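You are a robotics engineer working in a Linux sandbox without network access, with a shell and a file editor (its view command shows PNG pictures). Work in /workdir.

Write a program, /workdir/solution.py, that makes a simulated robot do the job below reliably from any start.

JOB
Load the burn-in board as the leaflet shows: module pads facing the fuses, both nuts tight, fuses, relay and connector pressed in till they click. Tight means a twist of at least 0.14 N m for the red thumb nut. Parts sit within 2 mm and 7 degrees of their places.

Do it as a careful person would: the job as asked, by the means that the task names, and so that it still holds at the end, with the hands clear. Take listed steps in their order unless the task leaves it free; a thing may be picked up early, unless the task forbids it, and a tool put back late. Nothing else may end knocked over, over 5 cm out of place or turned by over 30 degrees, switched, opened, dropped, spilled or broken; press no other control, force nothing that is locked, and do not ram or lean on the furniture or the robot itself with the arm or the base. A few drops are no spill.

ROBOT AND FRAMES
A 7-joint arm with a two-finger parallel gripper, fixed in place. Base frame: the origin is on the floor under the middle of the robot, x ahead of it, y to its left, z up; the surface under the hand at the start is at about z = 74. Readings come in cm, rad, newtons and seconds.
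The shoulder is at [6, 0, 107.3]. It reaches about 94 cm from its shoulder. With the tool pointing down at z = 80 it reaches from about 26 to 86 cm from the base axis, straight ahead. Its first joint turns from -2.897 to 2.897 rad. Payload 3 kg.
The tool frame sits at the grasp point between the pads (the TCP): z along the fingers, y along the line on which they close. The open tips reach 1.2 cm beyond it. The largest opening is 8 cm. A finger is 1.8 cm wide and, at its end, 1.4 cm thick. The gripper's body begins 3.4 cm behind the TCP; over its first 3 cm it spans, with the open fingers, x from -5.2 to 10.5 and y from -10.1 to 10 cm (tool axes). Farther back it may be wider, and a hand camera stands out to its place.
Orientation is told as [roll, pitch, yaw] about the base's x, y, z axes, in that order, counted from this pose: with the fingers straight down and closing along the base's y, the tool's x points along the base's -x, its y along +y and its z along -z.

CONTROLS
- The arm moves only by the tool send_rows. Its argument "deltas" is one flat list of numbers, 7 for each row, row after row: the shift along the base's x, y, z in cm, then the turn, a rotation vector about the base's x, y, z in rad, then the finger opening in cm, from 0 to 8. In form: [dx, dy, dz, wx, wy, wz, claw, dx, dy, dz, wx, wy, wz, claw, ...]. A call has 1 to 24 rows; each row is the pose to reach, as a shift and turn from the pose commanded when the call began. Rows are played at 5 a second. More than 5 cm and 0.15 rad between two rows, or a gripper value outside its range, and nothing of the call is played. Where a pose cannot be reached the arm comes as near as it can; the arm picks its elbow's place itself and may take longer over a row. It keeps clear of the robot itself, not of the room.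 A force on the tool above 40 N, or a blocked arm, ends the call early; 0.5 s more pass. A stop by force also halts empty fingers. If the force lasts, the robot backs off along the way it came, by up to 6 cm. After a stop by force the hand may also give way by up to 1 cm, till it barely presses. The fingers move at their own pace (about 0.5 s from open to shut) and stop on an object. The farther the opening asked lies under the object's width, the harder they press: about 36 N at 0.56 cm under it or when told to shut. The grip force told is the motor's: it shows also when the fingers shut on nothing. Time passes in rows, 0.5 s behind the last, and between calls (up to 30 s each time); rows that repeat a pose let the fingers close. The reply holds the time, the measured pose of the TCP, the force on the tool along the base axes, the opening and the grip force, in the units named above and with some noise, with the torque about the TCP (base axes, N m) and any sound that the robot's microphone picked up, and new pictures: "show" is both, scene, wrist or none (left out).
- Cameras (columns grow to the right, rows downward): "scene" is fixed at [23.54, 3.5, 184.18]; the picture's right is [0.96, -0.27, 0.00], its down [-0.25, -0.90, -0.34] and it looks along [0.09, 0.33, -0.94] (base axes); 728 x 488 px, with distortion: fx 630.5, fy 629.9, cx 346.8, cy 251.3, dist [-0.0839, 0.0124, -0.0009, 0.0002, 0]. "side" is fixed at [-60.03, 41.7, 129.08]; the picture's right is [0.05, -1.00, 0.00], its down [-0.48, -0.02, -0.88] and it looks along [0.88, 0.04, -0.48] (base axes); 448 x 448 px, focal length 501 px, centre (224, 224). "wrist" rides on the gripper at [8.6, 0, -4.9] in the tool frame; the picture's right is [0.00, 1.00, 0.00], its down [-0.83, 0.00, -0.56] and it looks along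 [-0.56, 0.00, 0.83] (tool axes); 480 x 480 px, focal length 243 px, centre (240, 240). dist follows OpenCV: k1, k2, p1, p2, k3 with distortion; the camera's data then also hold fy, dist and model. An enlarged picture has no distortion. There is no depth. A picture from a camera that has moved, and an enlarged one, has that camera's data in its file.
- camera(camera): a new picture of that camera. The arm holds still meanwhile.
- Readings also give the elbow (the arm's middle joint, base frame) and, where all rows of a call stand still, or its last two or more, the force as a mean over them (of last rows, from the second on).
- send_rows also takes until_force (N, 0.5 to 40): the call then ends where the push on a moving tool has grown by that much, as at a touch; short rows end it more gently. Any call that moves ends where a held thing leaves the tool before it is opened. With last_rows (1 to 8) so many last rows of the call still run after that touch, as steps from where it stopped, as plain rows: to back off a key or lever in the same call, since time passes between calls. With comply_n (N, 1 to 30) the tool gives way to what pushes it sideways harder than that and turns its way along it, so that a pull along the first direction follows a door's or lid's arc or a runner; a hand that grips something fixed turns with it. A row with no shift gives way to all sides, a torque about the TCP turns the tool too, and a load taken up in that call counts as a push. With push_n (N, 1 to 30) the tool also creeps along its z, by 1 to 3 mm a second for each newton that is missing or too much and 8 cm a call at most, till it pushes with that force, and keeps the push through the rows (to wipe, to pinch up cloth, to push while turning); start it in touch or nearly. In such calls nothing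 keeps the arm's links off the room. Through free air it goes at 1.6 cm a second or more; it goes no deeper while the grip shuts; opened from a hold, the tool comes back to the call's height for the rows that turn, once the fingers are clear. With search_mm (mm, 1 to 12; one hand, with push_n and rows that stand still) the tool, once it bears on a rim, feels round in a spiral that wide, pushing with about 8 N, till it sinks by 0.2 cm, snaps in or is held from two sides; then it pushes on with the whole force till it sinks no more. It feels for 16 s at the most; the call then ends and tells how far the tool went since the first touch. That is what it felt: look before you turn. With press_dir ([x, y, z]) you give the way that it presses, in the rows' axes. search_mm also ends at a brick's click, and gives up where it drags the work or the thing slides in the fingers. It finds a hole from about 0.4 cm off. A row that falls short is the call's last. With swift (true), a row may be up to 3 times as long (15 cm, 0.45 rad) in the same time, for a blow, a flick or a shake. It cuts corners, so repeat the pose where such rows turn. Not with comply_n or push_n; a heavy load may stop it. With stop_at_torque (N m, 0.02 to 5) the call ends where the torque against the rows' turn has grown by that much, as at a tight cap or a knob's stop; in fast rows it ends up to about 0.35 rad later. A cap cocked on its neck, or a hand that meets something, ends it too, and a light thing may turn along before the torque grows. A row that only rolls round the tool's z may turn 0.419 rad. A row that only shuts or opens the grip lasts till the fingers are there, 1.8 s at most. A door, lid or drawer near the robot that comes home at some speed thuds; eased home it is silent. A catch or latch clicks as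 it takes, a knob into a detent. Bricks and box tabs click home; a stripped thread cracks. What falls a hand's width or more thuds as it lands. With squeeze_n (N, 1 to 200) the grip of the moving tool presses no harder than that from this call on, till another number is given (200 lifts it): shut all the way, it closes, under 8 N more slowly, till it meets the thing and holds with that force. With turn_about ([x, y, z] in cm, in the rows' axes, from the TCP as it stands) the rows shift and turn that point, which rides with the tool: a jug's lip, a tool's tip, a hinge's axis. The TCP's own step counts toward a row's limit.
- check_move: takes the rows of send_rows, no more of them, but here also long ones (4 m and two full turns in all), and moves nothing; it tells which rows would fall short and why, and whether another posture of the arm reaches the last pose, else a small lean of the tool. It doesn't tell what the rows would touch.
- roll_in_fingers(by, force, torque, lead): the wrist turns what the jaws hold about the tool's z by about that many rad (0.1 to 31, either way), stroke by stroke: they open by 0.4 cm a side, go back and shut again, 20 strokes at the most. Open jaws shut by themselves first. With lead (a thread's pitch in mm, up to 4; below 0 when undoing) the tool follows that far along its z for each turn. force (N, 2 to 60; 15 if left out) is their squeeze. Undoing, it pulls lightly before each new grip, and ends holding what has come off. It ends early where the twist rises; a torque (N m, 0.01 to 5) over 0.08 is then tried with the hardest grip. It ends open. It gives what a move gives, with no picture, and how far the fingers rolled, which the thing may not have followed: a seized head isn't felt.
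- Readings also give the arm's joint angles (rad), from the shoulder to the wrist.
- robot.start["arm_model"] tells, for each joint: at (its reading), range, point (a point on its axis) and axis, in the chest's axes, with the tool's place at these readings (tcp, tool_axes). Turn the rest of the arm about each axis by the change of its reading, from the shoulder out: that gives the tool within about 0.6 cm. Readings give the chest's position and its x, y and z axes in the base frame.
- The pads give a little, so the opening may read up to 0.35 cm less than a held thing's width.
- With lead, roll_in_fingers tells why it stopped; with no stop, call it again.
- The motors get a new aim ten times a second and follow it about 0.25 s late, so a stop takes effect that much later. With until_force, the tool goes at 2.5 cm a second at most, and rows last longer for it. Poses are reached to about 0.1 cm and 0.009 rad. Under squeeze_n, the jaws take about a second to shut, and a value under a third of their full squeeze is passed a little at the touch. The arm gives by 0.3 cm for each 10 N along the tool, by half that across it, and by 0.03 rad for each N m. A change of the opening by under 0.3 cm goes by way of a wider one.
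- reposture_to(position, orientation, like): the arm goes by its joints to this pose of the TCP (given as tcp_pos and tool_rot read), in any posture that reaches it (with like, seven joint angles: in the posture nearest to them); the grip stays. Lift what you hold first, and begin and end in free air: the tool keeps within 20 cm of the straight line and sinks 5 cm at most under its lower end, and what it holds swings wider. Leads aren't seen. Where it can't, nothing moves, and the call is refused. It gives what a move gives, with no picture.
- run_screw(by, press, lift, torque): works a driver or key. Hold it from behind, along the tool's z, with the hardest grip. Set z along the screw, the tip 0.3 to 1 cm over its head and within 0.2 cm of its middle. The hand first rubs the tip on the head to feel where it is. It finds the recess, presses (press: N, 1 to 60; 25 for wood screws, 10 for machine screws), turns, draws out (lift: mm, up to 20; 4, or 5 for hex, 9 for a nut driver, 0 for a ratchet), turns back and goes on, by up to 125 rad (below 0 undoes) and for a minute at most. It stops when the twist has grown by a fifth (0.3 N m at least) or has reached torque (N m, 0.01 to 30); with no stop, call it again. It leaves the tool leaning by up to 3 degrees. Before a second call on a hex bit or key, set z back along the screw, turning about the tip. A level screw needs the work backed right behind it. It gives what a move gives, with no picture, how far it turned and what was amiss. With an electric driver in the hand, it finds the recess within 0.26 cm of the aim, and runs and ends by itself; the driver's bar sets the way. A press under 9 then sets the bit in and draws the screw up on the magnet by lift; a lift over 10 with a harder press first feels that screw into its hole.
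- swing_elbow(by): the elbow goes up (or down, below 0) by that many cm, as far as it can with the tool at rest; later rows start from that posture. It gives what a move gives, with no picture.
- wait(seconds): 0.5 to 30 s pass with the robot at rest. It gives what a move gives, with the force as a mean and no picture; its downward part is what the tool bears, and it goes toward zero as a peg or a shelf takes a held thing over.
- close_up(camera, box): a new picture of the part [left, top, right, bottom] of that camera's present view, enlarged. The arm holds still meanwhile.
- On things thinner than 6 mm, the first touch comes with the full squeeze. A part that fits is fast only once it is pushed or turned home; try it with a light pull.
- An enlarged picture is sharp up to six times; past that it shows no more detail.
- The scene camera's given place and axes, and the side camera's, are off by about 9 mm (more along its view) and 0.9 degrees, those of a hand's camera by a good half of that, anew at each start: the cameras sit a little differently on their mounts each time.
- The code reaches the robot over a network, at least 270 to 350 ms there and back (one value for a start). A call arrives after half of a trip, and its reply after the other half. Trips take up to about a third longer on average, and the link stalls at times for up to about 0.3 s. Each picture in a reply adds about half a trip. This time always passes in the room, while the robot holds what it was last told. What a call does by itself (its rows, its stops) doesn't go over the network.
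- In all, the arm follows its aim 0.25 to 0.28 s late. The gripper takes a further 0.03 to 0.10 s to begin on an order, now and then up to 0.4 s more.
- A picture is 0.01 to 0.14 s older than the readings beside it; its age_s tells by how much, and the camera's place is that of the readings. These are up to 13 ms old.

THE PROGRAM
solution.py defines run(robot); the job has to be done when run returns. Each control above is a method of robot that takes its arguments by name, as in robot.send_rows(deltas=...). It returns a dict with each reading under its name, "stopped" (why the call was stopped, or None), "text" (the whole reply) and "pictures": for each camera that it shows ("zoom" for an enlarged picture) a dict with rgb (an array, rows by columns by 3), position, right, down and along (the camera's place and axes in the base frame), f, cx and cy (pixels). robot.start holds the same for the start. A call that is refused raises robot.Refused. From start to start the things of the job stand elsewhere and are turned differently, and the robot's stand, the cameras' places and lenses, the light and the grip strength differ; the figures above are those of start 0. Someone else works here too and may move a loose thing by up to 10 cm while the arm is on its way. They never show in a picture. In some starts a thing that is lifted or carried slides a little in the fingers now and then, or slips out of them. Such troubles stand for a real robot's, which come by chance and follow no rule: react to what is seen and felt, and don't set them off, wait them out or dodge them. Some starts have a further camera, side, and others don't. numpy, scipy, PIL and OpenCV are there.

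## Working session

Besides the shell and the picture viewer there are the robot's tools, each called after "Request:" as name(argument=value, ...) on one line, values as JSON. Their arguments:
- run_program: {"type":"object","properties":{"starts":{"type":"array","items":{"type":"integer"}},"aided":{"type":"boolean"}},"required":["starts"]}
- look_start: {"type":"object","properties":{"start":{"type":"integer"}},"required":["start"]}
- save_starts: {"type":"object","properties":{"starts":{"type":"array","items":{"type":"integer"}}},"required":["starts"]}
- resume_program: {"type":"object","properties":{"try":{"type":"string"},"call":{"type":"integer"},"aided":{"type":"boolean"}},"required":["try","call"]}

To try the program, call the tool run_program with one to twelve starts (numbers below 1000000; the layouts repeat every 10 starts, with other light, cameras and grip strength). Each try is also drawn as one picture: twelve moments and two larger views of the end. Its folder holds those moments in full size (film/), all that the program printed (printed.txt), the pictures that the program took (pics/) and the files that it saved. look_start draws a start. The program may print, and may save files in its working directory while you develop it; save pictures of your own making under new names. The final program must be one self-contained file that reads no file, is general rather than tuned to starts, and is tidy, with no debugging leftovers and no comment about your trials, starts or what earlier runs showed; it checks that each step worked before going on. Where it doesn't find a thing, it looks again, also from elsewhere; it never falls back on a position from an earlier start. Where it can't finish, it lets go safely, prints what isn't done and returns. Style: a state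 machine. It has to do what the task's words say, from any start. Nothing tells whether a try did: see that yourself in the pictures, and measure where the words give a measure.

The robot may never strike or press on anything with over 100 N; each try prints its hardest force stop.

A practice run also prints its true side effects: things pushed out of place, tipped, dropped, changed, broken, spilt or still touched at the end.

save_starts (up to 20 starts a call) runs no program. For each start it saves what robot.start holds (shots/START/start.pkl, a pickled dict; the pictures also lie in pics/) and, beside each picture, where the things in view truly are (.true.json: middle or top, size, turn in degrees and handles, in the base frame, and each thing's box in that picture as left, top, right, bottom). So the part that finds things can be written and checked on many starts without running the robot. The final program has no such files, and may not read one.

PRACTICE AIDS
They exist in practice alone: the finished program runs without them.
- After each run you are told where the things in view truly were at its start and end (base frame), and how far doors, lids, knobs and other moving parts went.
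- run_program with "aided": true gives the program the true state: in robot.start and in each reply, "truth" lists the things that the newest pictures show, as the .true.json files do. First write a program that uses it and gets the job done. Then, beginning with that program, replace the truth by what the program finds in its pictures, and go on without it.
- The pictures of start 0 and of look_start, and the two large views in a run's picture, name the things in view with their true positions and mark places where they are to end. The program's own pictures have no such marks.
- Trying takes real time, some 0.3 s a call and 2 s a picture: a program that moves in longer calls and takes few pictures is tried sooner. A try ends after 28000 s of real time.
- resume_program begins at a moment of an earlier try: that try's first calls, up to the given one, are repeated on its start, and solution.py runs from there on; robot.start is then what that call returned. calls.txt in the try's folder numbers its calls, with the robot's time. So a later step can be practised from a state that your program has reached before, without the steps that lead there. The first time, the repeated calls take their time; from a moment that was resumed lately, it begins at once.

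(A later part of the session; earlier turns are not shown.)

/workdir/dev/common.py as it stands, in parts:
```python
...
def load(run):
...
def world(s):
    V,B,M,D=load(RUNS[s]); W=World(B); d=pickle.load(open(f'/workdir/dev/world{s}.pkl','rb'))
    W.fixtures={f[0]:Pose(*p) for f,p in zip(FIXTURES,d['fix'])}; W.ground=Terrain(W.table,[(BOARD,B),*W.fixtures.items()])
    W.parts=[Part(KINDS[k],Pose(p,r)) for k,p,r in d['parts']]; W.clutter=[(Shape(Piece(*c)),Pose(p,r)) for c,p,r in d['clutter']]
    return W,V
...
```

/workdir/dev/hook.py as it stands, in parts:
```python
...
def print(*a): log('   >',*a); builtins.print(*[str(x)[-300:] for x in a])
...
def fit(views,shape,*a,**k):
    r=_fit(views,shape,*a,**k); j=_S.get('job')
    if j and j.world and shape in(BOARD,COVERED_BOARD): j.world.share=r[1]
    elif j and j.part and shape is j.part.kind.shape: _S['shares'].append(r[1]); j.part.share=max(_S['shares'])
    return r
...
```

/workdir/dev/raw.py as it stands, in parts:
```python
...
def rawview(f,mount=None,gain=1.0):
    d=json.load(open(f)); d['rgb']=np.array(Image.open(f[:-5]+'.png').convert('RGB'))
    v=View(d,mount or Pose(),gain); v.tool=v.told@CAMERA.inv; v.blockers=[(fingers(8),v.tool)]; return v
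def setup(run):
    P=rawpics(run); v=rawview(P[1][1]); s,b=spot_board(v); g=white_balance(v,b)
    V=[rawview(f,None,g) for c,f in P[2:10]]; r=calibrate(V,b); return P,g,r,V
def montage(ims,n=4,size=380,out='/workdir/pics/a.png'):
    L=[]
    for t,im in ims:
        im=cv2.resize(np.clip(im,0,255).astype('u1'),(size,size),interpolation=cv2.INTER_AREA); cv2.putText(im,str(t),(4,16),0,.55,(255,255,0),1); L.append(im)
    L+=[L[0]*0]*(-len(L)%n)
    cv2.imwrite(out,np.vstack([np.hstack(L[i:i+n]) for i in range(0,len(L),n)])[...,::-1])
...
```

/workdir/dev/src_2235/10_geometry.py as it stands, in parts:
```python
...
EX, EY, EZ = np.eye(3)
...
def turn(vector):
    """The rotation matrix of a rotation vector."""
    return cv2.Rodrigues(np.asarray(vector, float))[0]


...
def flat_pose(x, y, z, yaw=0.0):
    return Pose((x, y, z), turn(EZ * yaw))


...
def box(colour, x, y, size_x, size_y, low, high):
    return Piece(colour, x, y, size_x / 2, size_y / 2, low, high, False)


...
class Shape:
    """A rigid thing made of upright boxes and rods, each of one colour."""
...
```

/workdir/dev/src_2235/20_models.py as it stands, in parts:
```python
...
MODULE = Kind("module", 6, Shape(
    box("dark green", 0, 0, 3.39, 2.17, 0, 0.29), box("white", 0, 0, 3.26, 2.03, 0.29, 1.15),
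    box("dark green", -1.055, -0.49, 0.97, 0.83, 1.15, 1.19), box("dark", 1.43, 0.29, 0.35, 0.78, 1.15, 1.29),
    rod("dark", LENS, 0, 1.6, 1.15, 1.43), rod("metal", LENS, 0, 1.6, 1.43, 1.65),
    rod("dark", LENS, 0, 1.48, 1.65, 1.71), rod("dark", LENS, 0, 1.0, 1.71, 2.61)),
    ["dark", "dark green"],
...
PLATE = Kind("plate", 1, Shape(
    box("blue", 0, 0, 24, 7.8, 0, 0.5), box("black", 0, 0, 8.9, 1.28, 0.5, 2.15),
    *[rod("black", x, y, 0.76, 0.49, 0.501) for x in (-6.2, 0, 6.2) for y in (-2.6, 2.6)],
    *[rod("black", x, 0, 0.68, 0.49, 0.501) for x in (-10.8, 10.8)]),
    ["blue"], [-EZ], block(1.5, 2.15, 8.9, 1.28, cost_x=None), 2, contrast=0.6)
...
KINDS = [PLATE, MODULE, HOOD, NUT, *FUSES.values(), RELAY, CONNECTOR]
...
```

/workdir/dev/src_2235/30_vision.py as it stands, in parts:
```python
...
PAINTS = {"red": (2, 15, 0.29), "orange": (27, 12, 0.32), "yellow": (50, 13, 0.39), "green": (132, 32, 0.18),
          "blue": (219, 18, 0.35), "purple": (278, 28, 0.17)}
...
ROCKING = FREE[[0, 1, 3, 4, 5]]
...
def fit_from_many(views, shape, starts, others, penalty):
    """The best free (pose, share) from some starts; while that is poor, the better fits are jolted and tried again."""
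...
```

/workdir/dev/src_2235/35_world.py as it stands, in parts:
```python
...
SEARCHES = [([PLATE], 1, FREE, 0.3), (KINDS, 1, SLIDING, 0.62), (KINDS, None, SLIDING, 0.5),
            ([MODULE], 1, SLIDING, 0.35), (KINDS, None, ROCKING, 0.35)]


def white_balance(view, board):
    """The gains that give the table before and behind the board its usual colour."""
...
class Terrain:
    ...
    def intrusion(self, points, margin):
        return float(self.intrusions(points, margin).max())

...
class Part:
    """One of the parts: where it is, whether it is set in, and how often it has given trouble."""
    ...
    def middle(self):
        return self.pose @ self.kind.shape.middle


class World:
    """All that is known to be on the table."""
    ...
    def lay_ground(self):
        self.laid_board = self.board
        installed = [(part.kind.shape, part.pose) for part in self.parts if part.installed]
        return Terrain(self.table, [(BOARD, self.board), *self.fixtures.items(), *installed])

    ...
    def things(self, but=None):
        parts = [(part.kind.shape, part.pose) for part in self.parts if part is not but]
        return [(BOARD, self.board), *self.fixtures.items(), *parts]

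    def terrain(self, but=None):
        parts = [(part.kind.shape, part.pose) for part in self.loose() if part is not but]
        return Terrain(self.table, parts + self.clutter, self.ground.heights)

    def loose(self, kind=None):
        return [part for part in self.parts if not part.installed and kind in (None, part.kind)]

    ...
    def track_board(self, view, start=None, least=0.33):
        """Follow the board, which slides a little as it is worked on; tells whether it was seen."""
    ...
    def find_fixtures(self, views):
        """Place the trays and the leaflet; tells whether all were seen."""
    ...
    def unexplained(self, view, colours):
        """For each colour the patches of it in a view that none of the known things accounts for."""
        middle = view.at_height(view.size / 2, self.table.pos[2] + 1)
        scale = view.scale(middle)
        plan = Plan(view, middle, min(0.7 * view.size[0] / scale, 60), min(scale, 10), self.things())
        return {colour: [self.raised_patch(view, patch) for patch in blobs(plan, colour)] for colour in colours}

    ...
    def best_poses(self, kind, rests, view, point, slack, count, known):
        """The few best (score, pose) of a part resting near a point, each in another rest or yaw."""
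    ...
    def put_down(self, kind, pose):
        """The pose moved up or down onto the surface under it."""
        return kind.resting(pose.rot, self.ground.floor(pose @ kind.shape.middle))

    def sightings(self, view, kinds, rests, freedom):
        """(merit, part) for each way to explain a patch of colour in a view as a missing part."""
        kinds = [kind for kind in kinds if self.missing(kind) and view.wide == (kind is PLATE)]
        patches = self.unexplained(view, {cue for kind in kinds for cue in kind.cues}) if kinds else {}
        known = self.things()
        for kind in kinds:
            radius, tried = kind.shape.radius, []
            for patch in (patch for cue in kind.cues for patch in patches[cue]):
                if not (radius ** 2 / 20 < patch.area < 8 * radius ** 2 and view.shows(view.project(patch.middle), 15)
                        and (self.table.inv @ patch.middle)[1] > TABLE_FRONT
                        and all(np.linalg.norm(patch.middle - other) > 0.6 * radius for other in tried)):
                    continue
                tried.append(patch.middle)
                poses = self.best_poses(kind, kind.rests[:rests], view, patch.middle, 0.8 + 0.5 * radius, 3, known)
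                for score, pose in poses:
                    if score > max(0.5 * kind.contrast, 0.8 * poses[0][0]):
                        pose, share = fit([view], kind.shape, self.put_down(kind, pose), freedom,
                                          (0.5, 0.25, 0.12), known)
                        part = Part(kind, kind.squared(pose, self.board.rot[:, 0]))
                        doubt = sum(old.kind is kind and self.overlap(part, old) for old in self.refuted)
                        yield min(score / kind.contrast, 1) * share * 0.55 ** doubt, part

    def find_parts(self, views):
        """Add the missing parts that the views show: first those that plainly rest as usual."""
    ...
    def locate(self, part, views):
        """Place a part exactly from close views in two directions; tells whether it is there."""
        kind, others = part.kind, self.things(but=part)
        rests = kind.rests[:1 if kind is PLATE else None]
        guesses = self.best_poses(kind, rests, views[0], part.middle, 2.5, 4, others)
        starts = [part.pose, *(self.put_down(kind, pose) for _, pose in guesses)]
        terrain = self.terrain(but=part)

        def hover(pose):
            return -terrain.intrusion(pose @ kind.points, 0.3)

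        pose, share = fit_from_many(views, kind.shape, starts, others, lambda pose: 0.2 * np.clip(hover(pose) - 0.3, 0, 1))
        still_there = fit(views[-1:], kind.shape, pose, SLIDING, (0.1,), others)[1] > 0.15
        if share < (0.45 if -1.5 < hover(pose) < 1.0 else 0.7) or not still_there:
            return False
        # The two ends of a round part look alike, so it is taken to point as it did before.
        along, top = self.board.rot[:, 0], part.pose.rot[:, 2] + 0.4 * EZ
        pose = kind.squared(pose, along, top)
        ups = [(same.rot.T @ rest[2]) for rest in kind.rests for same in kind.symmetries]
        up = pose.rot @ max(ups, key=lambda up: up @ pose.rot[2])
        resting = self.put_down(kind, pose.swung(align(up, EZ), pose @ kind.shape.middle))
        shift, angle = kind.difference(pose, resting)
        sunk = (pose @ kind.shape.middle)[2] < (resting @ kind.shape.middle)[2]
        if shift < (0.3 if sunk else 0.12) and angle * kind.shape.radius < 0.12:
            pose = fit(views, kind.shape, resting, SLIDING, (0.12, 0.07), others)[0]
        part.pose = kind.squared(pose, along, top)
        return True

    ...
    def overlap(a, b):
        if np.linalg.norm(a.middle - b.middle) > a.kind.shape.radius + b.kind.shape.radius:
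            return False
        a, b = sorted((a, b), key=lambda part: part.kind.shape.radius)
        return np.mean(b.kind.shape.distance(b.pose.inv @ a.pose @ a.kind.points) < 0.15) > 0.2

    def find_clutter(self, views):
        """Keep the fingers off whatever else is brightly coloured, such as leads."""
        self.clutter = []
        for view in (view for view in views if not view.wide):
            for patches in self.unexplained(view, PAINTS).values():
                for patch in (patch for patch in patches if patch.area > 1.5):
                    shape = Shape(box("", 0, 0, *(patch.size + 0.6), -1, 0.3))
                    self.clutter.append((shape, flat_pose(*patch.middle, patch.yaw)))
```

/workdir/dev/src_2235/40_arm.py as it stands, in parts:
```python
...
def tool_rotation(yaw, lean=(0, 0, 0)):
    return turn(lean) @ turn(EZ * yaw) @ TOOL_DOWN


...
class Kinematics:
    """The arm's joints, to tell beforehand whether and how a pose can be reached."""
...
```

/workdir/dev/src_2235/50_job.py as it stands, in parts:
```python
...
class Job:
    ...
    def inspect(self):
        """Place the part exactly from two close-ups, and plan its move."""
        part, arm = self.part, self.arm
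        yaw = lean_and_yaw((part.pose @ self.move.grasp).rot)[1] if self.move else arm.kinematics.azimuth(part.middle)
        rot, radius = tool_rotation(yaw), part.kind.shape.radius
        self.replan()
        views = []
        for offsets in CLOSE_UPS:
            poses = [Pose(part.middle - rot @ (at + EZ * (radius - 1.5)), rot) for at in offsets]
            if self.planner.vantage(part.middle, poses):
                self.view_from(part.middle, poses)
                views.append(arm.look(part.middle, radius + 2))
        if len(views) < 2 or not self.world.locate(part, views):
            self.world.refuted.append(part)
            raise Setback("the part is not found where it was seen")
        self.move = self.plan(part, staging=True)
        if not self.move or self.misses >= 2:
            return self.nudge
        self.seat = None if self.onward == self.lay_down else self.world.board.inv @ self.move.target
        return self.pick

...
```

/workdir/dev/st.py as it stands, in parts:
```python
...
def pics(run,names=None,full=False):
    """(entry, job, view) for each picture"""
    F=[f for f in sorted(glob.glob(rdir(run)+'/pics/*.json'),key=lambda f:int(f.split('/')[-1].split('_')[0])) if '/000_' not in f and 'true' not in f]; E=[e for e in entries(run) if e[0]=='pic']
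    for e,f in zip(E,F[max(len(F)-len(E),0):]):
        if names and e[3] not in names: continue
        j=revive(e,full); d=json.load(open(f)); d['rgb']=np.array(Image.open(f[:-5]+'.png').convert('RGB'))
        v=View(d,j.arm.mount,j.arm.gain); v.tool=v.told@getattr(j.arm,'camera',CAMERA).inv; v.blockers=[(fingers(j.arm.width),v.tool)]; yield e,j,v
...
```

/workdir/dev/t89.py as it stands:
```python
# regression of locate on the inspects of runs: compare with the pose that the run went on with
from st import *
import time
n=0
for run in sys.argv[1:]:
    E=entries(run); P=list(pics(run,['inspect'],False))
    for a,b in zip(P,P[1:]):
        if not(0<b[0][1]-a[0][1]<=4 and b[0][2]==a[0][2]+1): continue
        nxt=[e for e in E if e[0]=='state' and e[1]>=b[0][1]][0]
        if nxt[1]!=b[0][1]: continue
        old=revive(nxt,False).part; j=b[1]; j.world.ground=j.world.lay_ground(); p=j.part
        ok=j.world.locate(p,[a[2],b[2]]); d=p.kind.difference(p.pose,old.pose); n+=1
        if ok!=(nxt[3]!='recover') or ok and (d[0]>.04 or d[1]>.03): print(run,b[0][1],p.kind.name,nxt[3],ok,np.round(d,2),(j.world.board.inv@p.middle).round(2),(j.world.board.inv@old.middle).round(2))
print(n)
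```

```bash
cd /workdir; python3 - <<'E'
import re
f='src/35_world.py'; s=open(f).read()
old=s[s.index('        kind, others = part.kind, self.things(but=part)\n        rests = kind.rests[:1 if'):s.index('        still_there = fit(')]
new='''        kind, others, terrain = part.kind, self.things(but=part), self.terrain(but=part)

        def hover(pose):
            return -terrain.intrusion(pose @ kind.points, 0.3)

        def best_fit(rests, count):
            guesses = self.best_poses(kind, rests, views[0], part.middle, 2.5, count, others)
            return fit_from_many(views, kind.shape, [part.pose, *(self.put_down(kind, pose) for _, pose in guesses)],
                                 others, lambda pose: 0.2 * np.clip(hover(pose) - 0.3, 0, 1))

        pose, share = best_fit(kind.rests[:1 if kind is PLATE else None], 4)
        if share < 0.58 and kind is not PLATE:
            # It may lean on something, at any angle.
            leaning = best_fit(ANY_LEAN, 20)
            pose, share = leaning if leaning[1] > max(share + 0.08, 0.58) else (pose, share)
'''
s=s.replace(old,new)
s=s.replace('''(KINDS, None, ROCKING, 0.35)]
''','''(KINDS, None, ROCKING, 0.35)]
# Rests spread evenly over all directions.
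ANY_LEAN = [turn(EY * np.arccos(z)) @ turn(EZ * 2.4 * number) for number, z in enumerate(np.linspace(-0.98, 0.98, 50))]
''')
open(f,'w').write(s)
E
cd dev; export PYTHONPATH=$PYTHONPATH:.; cat hook.py | head -70; cat x_stop.py; cat build.py; cat > t97.py <<'E'
from raw import *
import time
P,g,r,V=setup('055_start171'); F=dict(P); mount,board=r
view=lambda c: rawview(F[c],mount,g)
W=World(board); first=[c for c,f in P[10:21]]
vs=[view(c) for c in first]; W.find_fixtures(vs); W.find_parts(vs); W.find_clutter(vs)
show=lambda t:print(t,[p.middle.round(1).tolist() for p in W.loose(MODULE)],[(p.pos.round(0).tolist()) for s,p in W.clutter if p.pos[1]<22 and p.pos[1]>-8])
near=lambda:min(W.loose(MODULE),key=lambda p:np.linalg.norm(p.middle-(52,14.9,76.7)))
lost=min(W.loose(MODULE),key=lambda p:np.linalg.norm(p.middle-(30.7,32.5,75.3))); W.parts.remove(lost)
W.track_board(view(50)); W.find_parts([view(52),view(53)]); show('nearby')
def test(a,b):
    p=near(); q=Part(MODULE,p.pose); old=p.pose; t=time.time(); print(W.locate(p,[view(a),view(b)]),p.middle,p.pose.rot[2],time.time()-t); p.pose=old; W.refuted.append(p); W.parts.remove(p)
test(55,57); W.find_parts([view(61),view(62)]); show('nearby2')
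vs=[view(c) for c in (64,66,67,68,69,70,72,73,74,75,76)]; W.parts=[]; W.find_parts(vs); W.find_clutter(vs); show('survey')
test(78,80); W.find_parts([view(84),view(85)]); show('nearby3')
E
time python3 t97.py
```

```text
import pickle,time,io,base64,traceback,builtins,zlib
_G={id(o):(n,) for n,o in list(globals().items()) if isinstance(o,(Shape,Kind))}
for _i,_k in enumerate(KINDS):
    _G[id(_k)]=('K',_i); _G[id(_k.shape)]=('KS',_i)
    for _j,_h in enumerate(_k.holds): _G[id(_h)]=('H',_i,_j)
for _i,_s in enumerate(STEPS): _G[id(_s)]=('S',_i)
def _back(t):
    return KINDS[t[1]] if t[0]=='K' else KINDS[t[1]].shape if t[0]=='KS' else KINDS[t[1]].holds[t[2]] if t[0]=='H' else STEPS[t[1]] if t[0]=='S' else globals()[t[0]]
class _P(pickle.Pickler):
    def persistent_id(s,o):
        if isinstance(o,type) and globals().get(o.__name__) is o: return (o.__name__,)
        if isinstance(o,(Terrain,Planner)) or o is _S.get('robot',0): return ('_NONE',)
        return _G.get(id(o))
    def reducer_override(s,o):
        if isinstance(o,tuple) and hasattr(o,'_fields'): return type(o),tuple(o)
        if type(o).__name__ in('Pose','Part','World','Arm','Job','Kinematics','Shape','Move','Hold') and not isinstance(o,type):
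            d=dict(o.__dict__)
            if isinstance(o,Arm): d['reading']={k:v for k,v in d['reading'].items() if k not in('pictures','arm_model')}
            return object.__new__,(type(o),),d
        return NotImplemented
class _U(pickle.Unpickler):
    def persistent_load(s,t): return _back(t)
_NONE=None; _S={'n':0,'pics':0,'bad':0}; _LOG=[]; _ST=[]
def _dumps(o):
    b=io.BytesIO(); _P(b,4).dump(o); return b.getvalue()
def _loads(b): return _U(io.BytesIO(b)).load()
def log(*a): _LOG.append(' '.join(str(x) for x in a))
def print(*a): log('   >',*a); builtins.print(*[str(x)[-300:] for x in a])
class _Robot:
    def __init__(s,r): s._r=r; s.start=r.start; s.Refused=r.Refused
    def __getattr__(s,name):
        def f(**k):
            job=_S.get('job'); opts={a:(np.round(b,2).tolist() if not isinstance(b,str) else b) for a,b in k.items() if a not in('deltas','box','camera')}
            try: r=getattr(s._r,name)(**k)
            except s._r.Refused as e:
                log('   REFUSED',name,opts,e); raise
            _S['n']+=1
            if name in('camera','close_up'):
                _S['pics']+=1; _ST.append(('pic',_S['n'],_S['pics'],_S.get('state'),_dumps(job))); log(f"   {_S['n']} pic {_S['pics']}")
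            elif 'tcp_pos' in r and job:
                B=job.world.board if job.world else Pose(); d=np.reshape(k.get('deltas',[0]*7),(-1,7))
                extra={a:b for a,b in r.items() if a not in('stopped','clock','tcp_pos','tool_rot','ft_force','ft_torque','width','finger_force','joint angles','elbow','chest position','chest axes','text','pictures','mean force','truth') and not a.startswith(('joints allow','stopped in','stops so far'))}
                log(f"   {_S['n']} t{r['clock']:.0f}",name if name!='send_rows' else f"r{len(d)} {(d[-1,:3]@B.rot).round(2).tolist()}"+(f' yaw {d[-1,5]:.1f}' if abs(d[-1,5])>.2 else ''),opts or '','->',('err '+str(((r['tcp_pos']+job.arm.bias-job.seated.pos)@B.rot).round(2).tolist()) if _S['state'] in('insert','press') and job.held is not None else (B.inv@(r['tcp_pos']+job.arm.bias)).round(2).tolist()),'F',(np.array(r.get('mean force',r['ft_force']))@B.rot).round(1).tolist(),'w',r['width'],*(('Tz',r['ft_torque'][2],'q7',r['joint angles'][6]) if _S['state'] in('run_down','tighten','reach_nut') else ('T',r['ft_torque']) if _S['state']=='work_loose' else ()),*(('Q',np.round(r['joint angles'],1).tolist()) if name in('swing_elbow','reposture_to') or abs(r['joint angles'][2])>.75 else ()),(r['stopped'] or '').replace('the force on the tool changed by as much as was asked','TOUCH')[:150].split('; the commanded')[0],extra or '')
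            return r
        return f
def _wrap(name):
    f=getattr(Job,name)
    def g(self):
        _S['state']=name; _S['shares']=[]; _ST.append(('state',_S['n'],_S['pics'],name,_dumps(self))); t=time.process_time()
        log(f"== {name} @{_S['n']} {self.slot.name if self.slot else ''} w{time.time()-_S['t0']:.0f}")
        if STOP(self,name): return None
        try: return f(self)
        except Exception as e:
            if not isinstance(e,Setback): log(traceback.format_exc())
            log('   SETBACK',e); _S['bad']+=1; k=self.slot.name if self.slot else ''; _S[k]=_S.get(k,0)+1; raise
        finally:
            B=self.world.board if self.world else Pose(); p=self.part
            if p and name in('inspect','verify'): p.snap=''
            if name in('inspect','verify','carry','lay_down','swing_upright') and p: log('   part',(B.inv@p.middle).round(2).tolist(),'tilt',round(tilt(p.pose.rot)/DEG,1),'share',round(getattr(p,'share',0),2),getattr(p,'snap',''),*(('board',round(getattr(self.world,'share',0),2),((B.pos-self.world.table.pos)@B.rot)[:2].round(2)) if name!='inspect' else ()))
            if name=='inspect' and self.move:
                m=self.move; log('   move',self.onward.__name__,'cost',round(m.cost,2),'lean',[round(angle_between((q@m.grasp).rot[:,2],-EZ)/DEG) for q in (p.pose,m.target)],'area',round(m.hold.cover(m.grasp)*m.hold.area,2),'tool',(B.inv@p.pose@m.grasp).pos.round(2).tolist(),(B.inv@m.target@m.grasp).pos.round(2).tolist())
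            if name=='survey': log('   missing',[k.name for k in KINDS if self.world.missing(k)],'mount',Pose().step_to(self.arm.mount).round(4),'board',B.pos.round(2),round(heading(B.rot[:,0])/DEG,2),'bias',self.arm.bias.round(3),'camera',CAMERA.step_to(self.arm.camera).round(4))
            if time.process_time()-t>4: log('   cpu',round(time.process_time()-t,1))
    g.__name__=name; setattr(Job,name,g)
def GIVEUP(job,name,each=2,early=4,total=9):
    k=job.slot.name if job.slot else ''
    if name=='choose' and (getattr(job.slot,'clicks',0) or k in('hood 6','module 6')) and _S.get(k,0)>=each: job.done.setdefault(k,None); k=='module 6' and job.done.setdefault('hood 6',None)
    return _S.get(k,0)>=early or _S['bad']>=total
def STOP(job,name): return False
RESUME=None
def STOP(job,name): return name=='choose' and (len(job.done)>=3 or _S['bad']>=4)
def print(*a): log('   >',*a)
"""build.py [dev] [stop=EXPR] [resume=RUN:CALL] [extra.py ...]"""
import sys,glob,pickle,zlib,base64
s=''.join(open(f).read().strip('\n')+'\n\n\n' for f in sorted(glob.glob('/workdir/src/*.py'))).rstrip()+'\n'
if sys.argv[1:]: s+='\n\n'+open('/workdir/dev/hook.py').read()
for f in sys.argv[1:]:
    if f.startswith('stop='): s+=f'\ndef STOP(job,name): return {f[5:]}\n'
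    elif f.startswith('resume='):
        r,c=f[7:].split(':')[:2]; d=glob.glob(f'/workdir/runs/{r}*')[0]; L=[e for e in pickle.load(open(d+'/states.pkl','rb')) if e[0]=='state' and e[1]==int(c)]
        e=([e for e in L if e[3]==f[7:].split(':')[-1]] or L)[0]; print(d,e[3])
        s+=f'\nRESUME=({e[1]},{e[3]!r},{base64.b64encode(zlib.compress(e[4]))!r})\n'
    elif f!='dev': s+='\n\n'+open(f).read()
compile(s,'solution.py','exec'); open('/workdir/solution.py','w').write(s)
nearby [[65.9, 45.3, 75.3], [60.5, 45.7, 75.3], [36.9, 29.0, 75.8], [44.3, 48.4, 75.3], [46.3, 40.5, 75.8], [52.1, 14.3, 77.1]] [[52.0, 5.0, 75.0]]
True [52.083 14.925 76.696] [ 0.381  0.479 -0.791] 6.818290710449219
nearby2 [[65.9, 45.3, 75.3], [60.5, 45.7, 75.3], [36.9, 29.0, 75.8], [44.3, 48.4, 75.3], [46.3, 40.5, 75.8]] [[52.0, 5.0, 75.0]]
survey [[60.5, 45.7, 75.3], [65.9, 45.3, 75.3], [44.3, 48.4, 75.3], [46.2, 40.5, 75.8], [36.8, 29.0, 75.8], [51.9, 15.0, 77.1]] [[52.0, 15.0, 79.0], [45.0, 11.0, 75.0], [52.0, 15.0, 79.0], [51.0, 11.0, 75.0]]
False [51.932 15.048 77.146] [ 0.489  0.466 -0.738] 0.8462224006652832
nearby3 [[60.5, 45.7, 75.3], [65.9, 45.3, 75.3], [44.3, 48.4, 75.3], [46.2, 40.5, 75.8], [36.8, 29.0, 75.8], [42.1, 24.4, 75.9]] [[52.0, 15.0, 79.0], [45.0, 11.0, 75.0], [52.0, 15.0, 79.0], [51.0, 11.0, 75.0]]
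real	0m43.581s
user	0m43.318s
sys	0m0.374s
```

```bash
cd /workdir; python3 - <<'E'
f='src/35_world.py'; s=open(f).read()
s=s.replace('''                        doubt = sum(old.kind is kind and self.overlap(part, old) for old in self.refuted)
                        yield min(score / kind.contrast, 1) * share * 0.55 ** doubt, part
''','''                        yield min(score / kind.contrast, 1) * share * 0.55 ** self.doubts(part), part

    def doubts(self, part):
        """How often close-ups have failed to show such a part at that place."""
        return sum(old.kind is part.kind and self.overlap(part, old) for old in self.refuted)
''')
old=s[s.index('        self.clutter = []\n        for view in (view for view in views if not view.wide):'):]
new='''        self.clutter, small = [], [part for part in self.loose() if part.kind is not PLATE]
        for view in (view for view in views if not view.wide):
            for patch in (patch for patches in self.unexplained(view, PAINTS).values() for patch in patches):
                gaps = [np.linalg.norm((patch.middle - part.middle)[:2]) / part.kind.shape.radius for part in small]
                if patch.area > 1.5 and min(gaps, default=1) > 0.6:
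                    shape = Shape(box("", 0, 0, *(patch.size + 0.6), -1, 0.3))
                    self.clutter.append((shape, flat_pose(*patch.middle, patch.yaw)))
'''
s=s.replace(old,new)
open(f,'w').write(s)
f='src/50_job.py'; s=open(f).read()
s=s.replace('''        rot, radius = tool_rotation(yaw), part.kind.shape.radius
''','''        rot, radius = tool_rotation(yaw + self.world.doubts(part)), part.kind.shape.radius
''')
open(f,'w').write(s)
import pickle,numpy as np
m=pickle.load(open('shots/1/start.pkl','rb'))['arm_model']
open('dev/x_model.py','w').write('''_M=%r
_K=Kinematics.__init__
def _k(s,start): _K(s,{**start,'arm_model':start.get('arm_model') or _M})
Kinematics.__init__=_k
def STOP(job,name): return name=='choose' and (len(job.done)>=1 or _S['bad']>=5)
'''%{k:np.array(v).tolist() for k,v in m.items()})
E
diff -r dev/src_2235 src; sed -n '/^def run/,$p' dev/hook.py; python3 dev/build.py dev/x_model.py
```

```text
diff -r dev/src_2235/35_world.py src/35_world.py
6a7,8
> # Rests spread evenly over all directions.
> ANY_LEAN = [turn(EY * np.arccos(z)) @ turn(EZ * 2.4 * number) for number, z in enumerate(np.linspace(-0.98, 0.98, 50))]
210,211c212,216
<                         doubt = sum(old.kind is kind and self.overlap(part, old) for old in self.refuted)
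<                         yield min(score / kind.contrast, 1) * share * 0.55 ** doubt, part
---
>                         yield min(score / kind.contrast, 1) * share * 0.55 ** self.doubts(part), part
> 
>     def doubts(self, part):
>         """How often close-ups have failed to show such a part at that place."""
>         return sum(old.kind is part.kind and self.overlap(part, old) for old in self.refuted)
225,229c230
<         kind, others = part.kind, self.things(but=part)
<         rests = kind.rests[:1 if kind is PLATE else None]
<         guesses = self.best_poses(kind, rests, views[0], part.middle, 2.5, 4, others)
<         starts = [part.pose, *(self.put_down(kind, pose) for _, pose in guesses)]
<         terrain = self.terrain(but=part)
---
>         kind, others, terrain = part.kind, self.things(but=part), self.terrain(but=part)
234c235,244
<         pose, share = fit_from_many(views, kind.shape, starts, others, lambda pose: 0.2 * np.clip(hover(pose) - 0.3, 0, 1))
---
>         def best_fit(rests, count):
>             guesses = self.best_poses(kind, rests, views[0], part.middle, 2.5, count, others)
>             return fit_from_many(views, kind.shape, [part.pose, *(self.put_down(kind, pose) for _, pose in guesses)],
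>                                  others, lambda pose: 0.2 * np.clip(hover(pose) - 0.3, 0, 1))
> 
>         pose, share = best_fit(kind.rests[:1 if kind is PLATE else None], 4)
>         if share < 0.58 and kind is not PLATE:
>             # It may lean on something, at any angle.
>             leaning = best_fit(ANY_LEAN, 20)
>             pose, share = leaning if leaning[1] > max(share + 0.08, 0.58) else (pose, share)
284c294
<         self.clutter = []
---
>         self.clutter, small = [], [part for part in self.loose() if part.kind is not PLATE]
286,287c296,298
<             for patches in self.unexplained(view, PAINTS).values():
<                 for patch in (patch for patch in patches if patch.area > 1.5):
---
>             for patch in (patch for patches in self.unexplained(view, PAINTS).values() for patch in patches):
>                 gaps = [np.linalg.norm((patch.middle - part.middle)[:2]) / part.kind.shape.radius for part in small]
>                 if patch.area > 1.5 and min(gaps, default=1) > 0.6:
290,291d300
< 
< 
diff -r dev/src_2235/50_job.py src/50_job.py
241c241
<         rot, radius = tool_rotation(yaw), part.kind.shape.radius
---
>         rot, radius = tool_rotation(yaw + self.world.doubts(part)), part.kind.shape.radius
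def run(robot):
    for n in _STATES:
        if hasattr(Job,n): _wrap(n)
    rob=_S['robot']=_Robot(robot); t0=_S['t0']=time.time()
    if RESUME:
        _S['n'],name,b=RESUME; job=_loads(zlib.decompress(base64.b64decode(b))); job.arm.robot=rob
        if job.world and 'table' not in job.world.__dict__: job.world.table=job.world.board.raised(-BOARD_HEIGHT)
        if job.world: job.world.ground=job.world.lay_ground(); job.replan(job.part if job.held is not None else None)
        state=getattr(job,name)
    else: job=Job(rob); state=job.find_board
    _S['job']=job
    try:
        state=PREP(job) or state; job.run(state)
    except Exception: log(traceback.format_exc()); print(traceback.format_exc()[-1200:])
    print('real',round(time.time()-t0),'sim',job.arm.reading['clock'],'calls',_S['n'],'pics',_S['pics'],'done',len(job.done))
    open('log.txt','w').write('\n'.join(_LOG)+'\n'); pickle.dump(_ST,open('states.pkl','wb'))
_fit,_many=fit,fit_from_many
def fit(views,shape,*a,**k):
    r=_fit(views,shape,*a,**k); j=_S.get('job')
    if j and j.world and shape in(BOARD,COVERED_BOARD): j.world.share=r[1]
    elif j and j.part and shape is j.part.kind.shape: _S['shares'].append(r[1]); j.part.share=max(_S['shares'])
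    return r
_S['shares']=[]
_lih,_lan=World.locate_in_hand,Job.look_at_nut
def _a(s,part,view,*a):
    old=part.pose; _S['shares']=[]; r=_lih(s,part,view,*a); ax=view.tool.rot.T
    part.snap=f"{(ax@(part.middle-old@part.kind.shape.middle)).round(2)} {(ax@old.step_to(part.pose)[3:]).round(3)}"; return r
def _b(s,nut): _lan(s,nut); log('   gap',round(s.gap(nut),3))
World.locate_in_hand,Job.look_at_nut=_a,_b
```

Request:
resume_program(try="055_start171", call=51)

```text
start 171: the program ran to its end; ended at 248 s after 77 calls; force stops 0; side effects: none; picture: runs/056_start171/film.png
truly, at the start (base frame, cm): camera module middle [65.8, 45.2, 75.3], turned -92.0 degrees; lens hood middle [50.6, 50.6, 74.9], turned 160.0 degrees; camera module middle [36.8, 28.9, 75.8], turned -109.0 degrees; lens hood middle [34.7, 20.9, 74.9], turned -111.0 degrees; camera module middle [30.7, 32.5, 75.3], turned -165.0 degrees; lens hood middle [38.7, 49.8, 74.9], turned -163.0 degrees; camera module middle [44.2, 48.3, 75.3], turned 150.0 degrees; lens hood middle [65.2, 32.3, 74.9], turned -97.0 degrees; camera module middle [60.5, 45.6, 75.3], turned 104.0 degrees; lens hood middle [29.2, 13.0, 74.9], turned -179.0 degrees; camera module middle [46.2, 40.4, 75.8], turned 163.0 degrees; lens hood middle [34.1, 16.9, 74.9], turned -146.0 degrees; hold-down plate middle [58.2, -28.0, 76.5], turned -48.0 degrees; red thumb nut middle [33.3, 4.9, 74.7], turned -13.0 degrees; red thumb nut middle [38.9, -37.2, 74.7], turned 27.0 degrees; purple blade fuse middle [44.6, -36.9, 74.3], turned -94.0 degrees
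truly, at the end (base frame, cm): camera module middle [65.8, 45.2, 75.3], turned -92.0 degrees; lens hood middle [50.6, 50.6, 74.9], turned 160.0 degrees; camera module middle [53.4, 14.7, 77.0], turned -90.0 degrees; lens hood middle [34.7, 20.9, 74.9], turned -111.0 degrees; camera module middle [32.5, -40.0, 75.1], turned 91.0 degrees; lens hood middle [38.7, 49.8, 74.9], turned -163.0 degrees; camera module middle [44.2, 48.3, 75.3], turned 150.0 degrees; lens hood middle [65.2, 32.3, 74.9], turned -97.0 degrees; camera module middle [60.5, 45.6, 75.3], turned 104.0 degrees; lens hood middle [29.2, 13.0, 74.9], turned -179.0 degrees; camera module middle [46.2, 40.4, 75.8], turned 163.0 degrees; lens hood middle [34.1, 16.9, 74.9], turned -146.0 degrees; hold-down plate middle [58.2, -28.0, 76.5], turned -48.0 degrees; red thumb nut middle [33.3, 4.9, 74.7], turned -13.0 degrees; red thumb nut middle [38.9, -37.2, 74.7], turned 27.0 degrees; purple blade fuse middle [44.6, -36.9, 74.3], turned -94.0 degrees
module 1: in place
real 122 sim 247.7 calls 77 pics 27 done 1
```

```bash
cd /workdir; python3 dev/build.py; grep -v "^   [0-9]* pic" runs/056_start171/log.txt | sed -n '/== choose/,$p' | cut -c1-190 | head -70
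```

```text
== choose @33  w48
== inspect @33 module 1 w48
   34 t153 r12 [-37.19, 10.52, -24.49] yaw 0.3  -> [-9.09, 10.72, 13.52] F [0.4, -0.1, 0.2] w 7.99  
   36 t156 r3 [2.14, -6.7, -4.98]  -> [-7.08, 4.03, 8.59] F [-0.0, -0.2, -0.4] w 7.99  
   part [-6.83, 4.02, 1.32] tilt 142.1 share 0.68 
   move lay_down cost 4.14 lean [23, 30] area 0.35 tool [-7.34, 4.69, 3.2] [47.97, -16.52, 1.09]
   cpu 4.3
== pick @37 module 1 w63
   38 t165 r15 [-0.31, 0.73, -0.43] yaw -0.9  -> [-7.39, 4.67, 8.24] F [-0.2, -0.8, -1.1] w 3.98  
   39 t166 r2 [0.01, 0.0, -1.52]  -> [-7.31, 4.62, 6.75] F [1.3, 0.7, -1.5] w 3.98  
   40 t168 r7 [0.0, 0.0, -3.24] {'until_force': 4} -> [-7.32, 4.65, 3.49] F [-0.0, -0.9, -0.3] w 3.98  
   41 t170 r2 [0.0, 0.0, -0.33] {'until_force': 3} -> [-7.34, 4.65, 3.17] F [-0.8, -0.1, 0.3] w 3.98  
   42 t171 r1 [0.0, 0.0, 0.0] {'squeeze_n': 200} -> [-7.37, 4.68, 3.19] F [0.1, -0.1, 2.6] w 3.31  
   43 t173 r3 [0.0, 0.0, 2.0]  -> [-7.32, 4.64, 5.13] F [0.2, 0.1, -0.6] w 3.31  
   44 t174 wait {'seconds': 0.7} -> [-7.31, 4.65, 5.15] F [0.1, 0.1, -0.1] w 3.31  
== lay_down @44 module 1 w71
   45 t179 r20 [36.55, -12.66, 4.06] yaw -1.7  -> [29.26, -8.02, 9.25] F [0.2, 0.5, -0.3] w 3.31  
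   46 t183 r13 [18.74, -8.49, -5.61] yaw -0.8  -> [47.91, -16.48, 3.54] F [0.3, 0.3, 0.0] w 3.31  
   47 t184 r4 [0.06, -0.02, -1.94] {'until_force': 3} -> [47.98, -16.47, 1.63] F [-0.1, 0.6, -0.6] w 3.31  
   48 t186 r1 [-0.01, -0.02, -0.02]  -> [47.97, -16.46, 1.66] F [0.6, 0.6, 0.4] w 3.31  
   49 t188 r16 [0.0, 0.0, -1.5] {'until_force': 2} -> [48.0, -16.47, 1.14] F [-0.3, 0.7, -0.7] w 3.31 stopped in row 6: TOUCH 
   50 t189 r1 [0.0, 0.0, 0.0]  -> [48.0, -16.47, 1.15] F [0.3, -0.0, 0.1] w 3.92  
   51 t191 r5 [0.0, 0.0, 5.5]  -> [48.02, -16.53, 6.63] F [-0.6, -0.3, 0.4] w 3.92  
   part [48.01, -15.1, -0.39] tilt 114.0 share 0.68  board 0.75 [-0.    0.03]
== choose @51 module 1 w82
== inspect @51 module 1 w82
   52 t193 swing_elbow {'by': 20} -> [48.02, -16.54, 6.64] F [0.2, -0.5, 0.0] w 3.92 Q [-0.6, 0.3, -0.5, 2.5, 1.5, 0.6, 0.8]  {'out of reach, approached as far as the arm can': 'row 1'}
   53 t198 r20 [-20.65, 9.08, 1.95] yaw 2.4  -> [27.38, -7.46, 8.65] F [0.7, -0.1, -0.1] w 7.99  
   54 t203 r20 [-22.22, -1.33, 1.85] yaw 2.4  -> [5.08, -8.78, 10.42] F [-0.1, 0.2, 0.9] w 7.99  
   55 t208 r20 [-24.57, -10.29, 1.85] yaw 2.5  -> [-19.45, -19.05, 12.32] F [-0.0, -0.1, 0.6] w 7.99  
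   57 t210 r4 [-1.47, 7.92, -5.01]  -> [-20.94, -11.1, 7.34] F [-0.1, -0.4, -1.0] w 7.99  
   part [-20.92, -11.16, 0.39] tilt 0.0 share 0.84 
   move carry cost 0.13 lean [0, 0] area 0.82 tool [-20.92, -11.16, 0.93] [-6.6, 5.4, 2.13]
== pick @58 module 1 w95
   59 t213 r2 [-0.01, -0.02, -2.11]  -> [-20.95, -11.3, 5.16] F [-0.2, 0.3, 0.2] w 2.72  
   60 t214 r2 [0.01, 0.04, -1.49]  -> [-20.9, -11.11, 3.65] F [0.6, -0.0, -0.2] w 2.72  
   61 t216 r5 [0.0, 0.0, -2.42] {'until_force': 4} -> [-20.87, -11.13, 1.26] F [-0.0, -0.1, 0.6] w 2.72  
   62 t218 r2 [0.0, 0.0, -0.38] {'until_force': 3} -> [-20.92, -11.13, 0.87] F [1.4, 0.7, 0.1] w 2.72  
   63 t219 r1 [0.0, 0.0, 0.0] {'squeeze_n': 200} -> [-20.93, -11.13, 0.88] F [-0.2, -0.0, 0.3] w 2.08  
   64 t221 r3 [0.0, 0.0, 2.0]  -> [-20.85, -11.12, 2.92] F [0.0, 0.4, -0.1] w 2.08  
   65 t222 wait {'seconds': 0.7} -> [-20.86, -11.13, 2.9] F [0.2, 0.1, -0.1] w 2.08  
== carry @65 module 1 w102
   66 t227 r20 [5.63, 6.53, 5.59] yaw -2.4  -> [-15.31, -4.63, 8.45] F [-0.3, -0.2, -0.3] w 2.09  
   67 t232 r20 [6.62, 7.69, 0.0] yaw -2.8  -> [-8.7, 3.12, 8.5] F [-0.5, -0.7, 0.2] w 2.09  
   68 t235 r9 [1.99, 2.31, -3.0] yaw -0.8  -> [-6.73, 5.4, 5.42] F [0.3, 0.3, 0.9] w 2.09  
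   69 t236 r4 [0.0, 0.0, -1.5] {'until_force': 5} -> [-6.78, 5.42, 3.97] F [0.2, 0.5, -0.1] w 2.09  
   part [-6.7, 5.47, 3.54] tilt 0.1 share 0.74 [-0.08  0.05 -0.07] [-0.     0.002  0.   ] board 0.85 [-0.01  0.01]
== insert @70 module 1 w114
   71 t239 r3 [0.09, -0.07, -1.25] {'until_force': 5} -> err [0.1, -0.03, 0.76] F [0.2, -0.3, 0.0] w 2.09  
   72 t240 r1 [-0.07, 0.02, -0.03]  -> err [0.02, 0.02, 0.66] F [0.3, 1.0, 0.4] w 2.09  
   73 t242 r5 [0.0, 0.0, -0.86] {'until_force': 5} -> err [-0.0, 0.02, 0.27] F [-0.0, -0.3, 0.3] w 2.09 stopped in row 5: TOUCH 
   74 t244 r5 [0.0, 0.0, 0.0] {'push_n': 9, 'press_dir': [0, 0, -1]} -> err [0.03, 0.01, -0.02] F [1.1, -1.8, 7.3] w 2.09  
   75 t246 r1 [0.0, 0.0, 0.0]  -> [-6.68, 5.34, 2.0] F [-0.1, 0.2, 0.3] w 2.7  
   76 t248 r5 [0.0, 0.0, 5.5]  -> [-6.71, 5.32, 7.09] F [-0.6, 0.0, 0.2] w 2.7  
== verify @76 module 1 w121
   part [-6.64, 5.42, 1.59] tilt 0.0 share 0.7  board 0.84 [-0.02 -0.01]
   > module 1: in place
== choose @77 module 1 w122
   > real 122 sim 247.7 calls 77 pics 27 done 1
```

```bash
cd /workdir/dev; export PYTHONPATH=$PYTHONPATH:.; ls ../runs | grep 052 | tr '\n' ' '; echo; export OMP_NUM_THREADS=1 OPENBLAS_NUM_THREADS=1; (timeout 100 python3 -u t89.py 052_start140 052_start141 052_start142 > /tmp/a.txt 2>&1 &  timeout 100 python3 -u t89.py 052_start143 052_start144 052_start638 > /tmp/b.txt 2>&1; wait); cat /tmp/a.txt /tmp/b.txt; cd ..; awk 'length>124' solution.py; python3 - <<'E'
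import ast,re
s=open('/workdir/solution.py').read(); t=ast.parse(s)
names=[n.name for n in ast.walk(t) if isinstance(n,(ast.FunctionDef,ast.ClassDef))]+[x.id for n in t.body if isinstance(n,ast.Assign) for tg in n.targets for x in ast.walk(tg) if isinstance(x,ast.Name)]
print([n for n in set(names) if len(re.findall(r'\b'+n+r'\b',s))<2], len(s.splitlines()), 'open(' in s, 'pickle' in s)
E
```

```text
052_start140 052_start141 052_start142 052_start143 052_start144 052_start145 052_start146 052_start147 052_start149 052_start638 
052_start141 37 module pick False [0.2  0.06] [-24.49 -17.28  -0.12] [-24.44 -17.35  -0.29]
94
052_start143 231 hood nudge False [3.01 1.34] [3.54 6.53 0.7 ] [0.66 5.7  0.46]
052_start144 388 nut pick False [0.07 0.18] [49.17  1.97 -0.71] [49.16  1.95 -0.64]
90
['__matmul__'] 2301 False False
```

View /workdir/runs/055_start668/film.png

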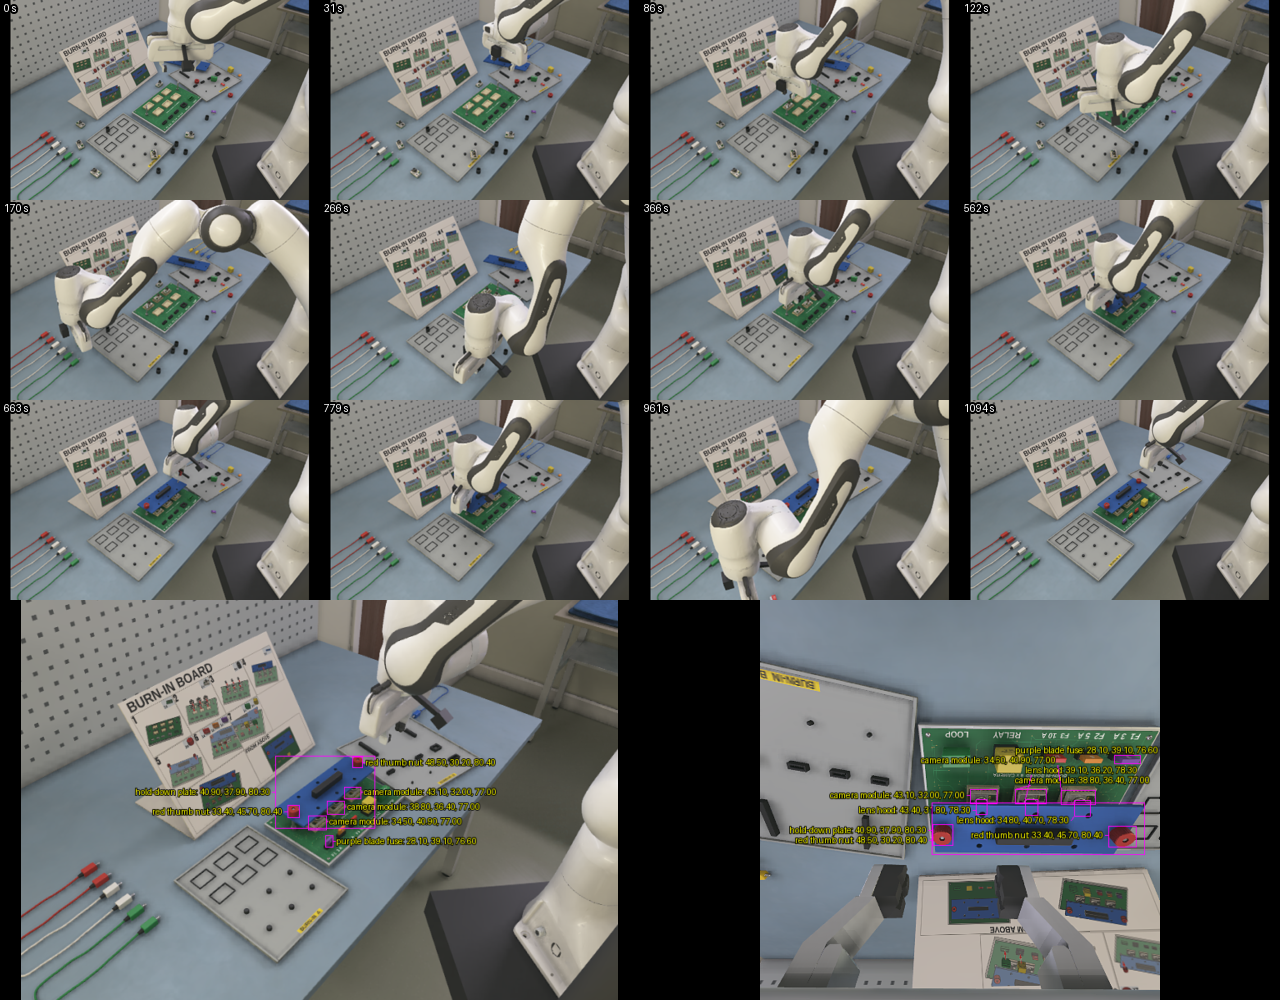

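```bash
cd /workdir/dev; export PYTHONPATH=$PYTHONPATH:.; export OMP_NUM_THREADS=1 OPENBLAS_NUM_THREADS=1; cat > t98.py <<'E'
from st import *
new=World.locate
src=open('/workdir/dev/src_2235/35_world.py').read(); G=dict(globals()); exec(src,G); old=G['World'].locate
ims=[]
for run,c in (('052_start141',37),('052_start143',231),('052_start144',388)):
    P=list(pics(run,['inspect'],False))
    a,b=[(a,b) for a,b in zip(P,P[1:]) if b[0][1]==c][0]
    j=b[1]; j.world.ground=j.world.lay_ground(); p=j.part; p0=p.pose
    for f in (old,new): p.pose=p0; print(run,f(j.world,p,[a[2],b[2]]),p.middle)
    ims+=[(run[4:],a[2].rgb),(c,b[2].rgb)]
from raw import montage
montage(ims,6,260)
E
python3 t98.py
```

```text
052_start141 False [30.754 32.529 75.408]
052_start141 False [30.754 32.529 75.408]
052_start143 False [ 52.33  -31.894  76.166]
052_start143 False [ 52.33  -31.894  76.166]
052_start144 False [ 49.84  -36.147  74.752]
052_start144 False [ 49.84  -36.147  74.752]
```

View /workdir/pics/a.png

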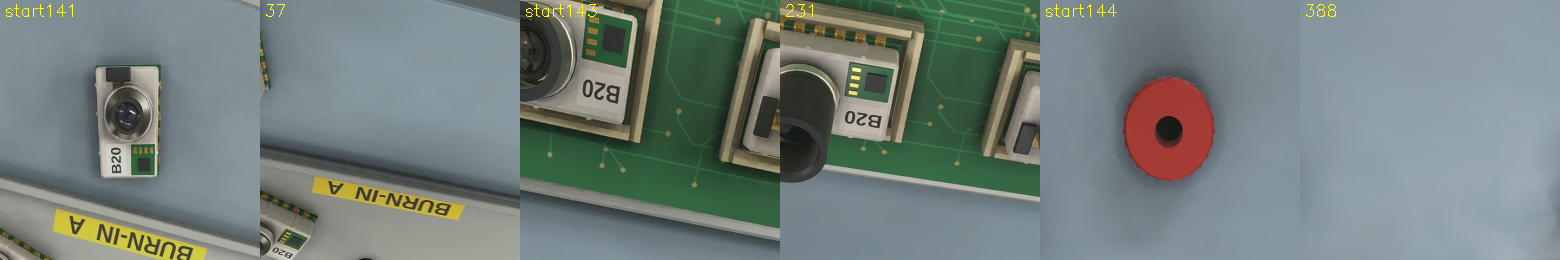

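```bash
cd /workdir; python3 dev/build.py; cp solution.py dev/final_2311.py; rm -rf dev/src_2311; cp -r src dev/src_2311; tail -5 solution.py
```

```text
def run(robot):
    job = Job(robot)
    job.run(job.find_board)
```

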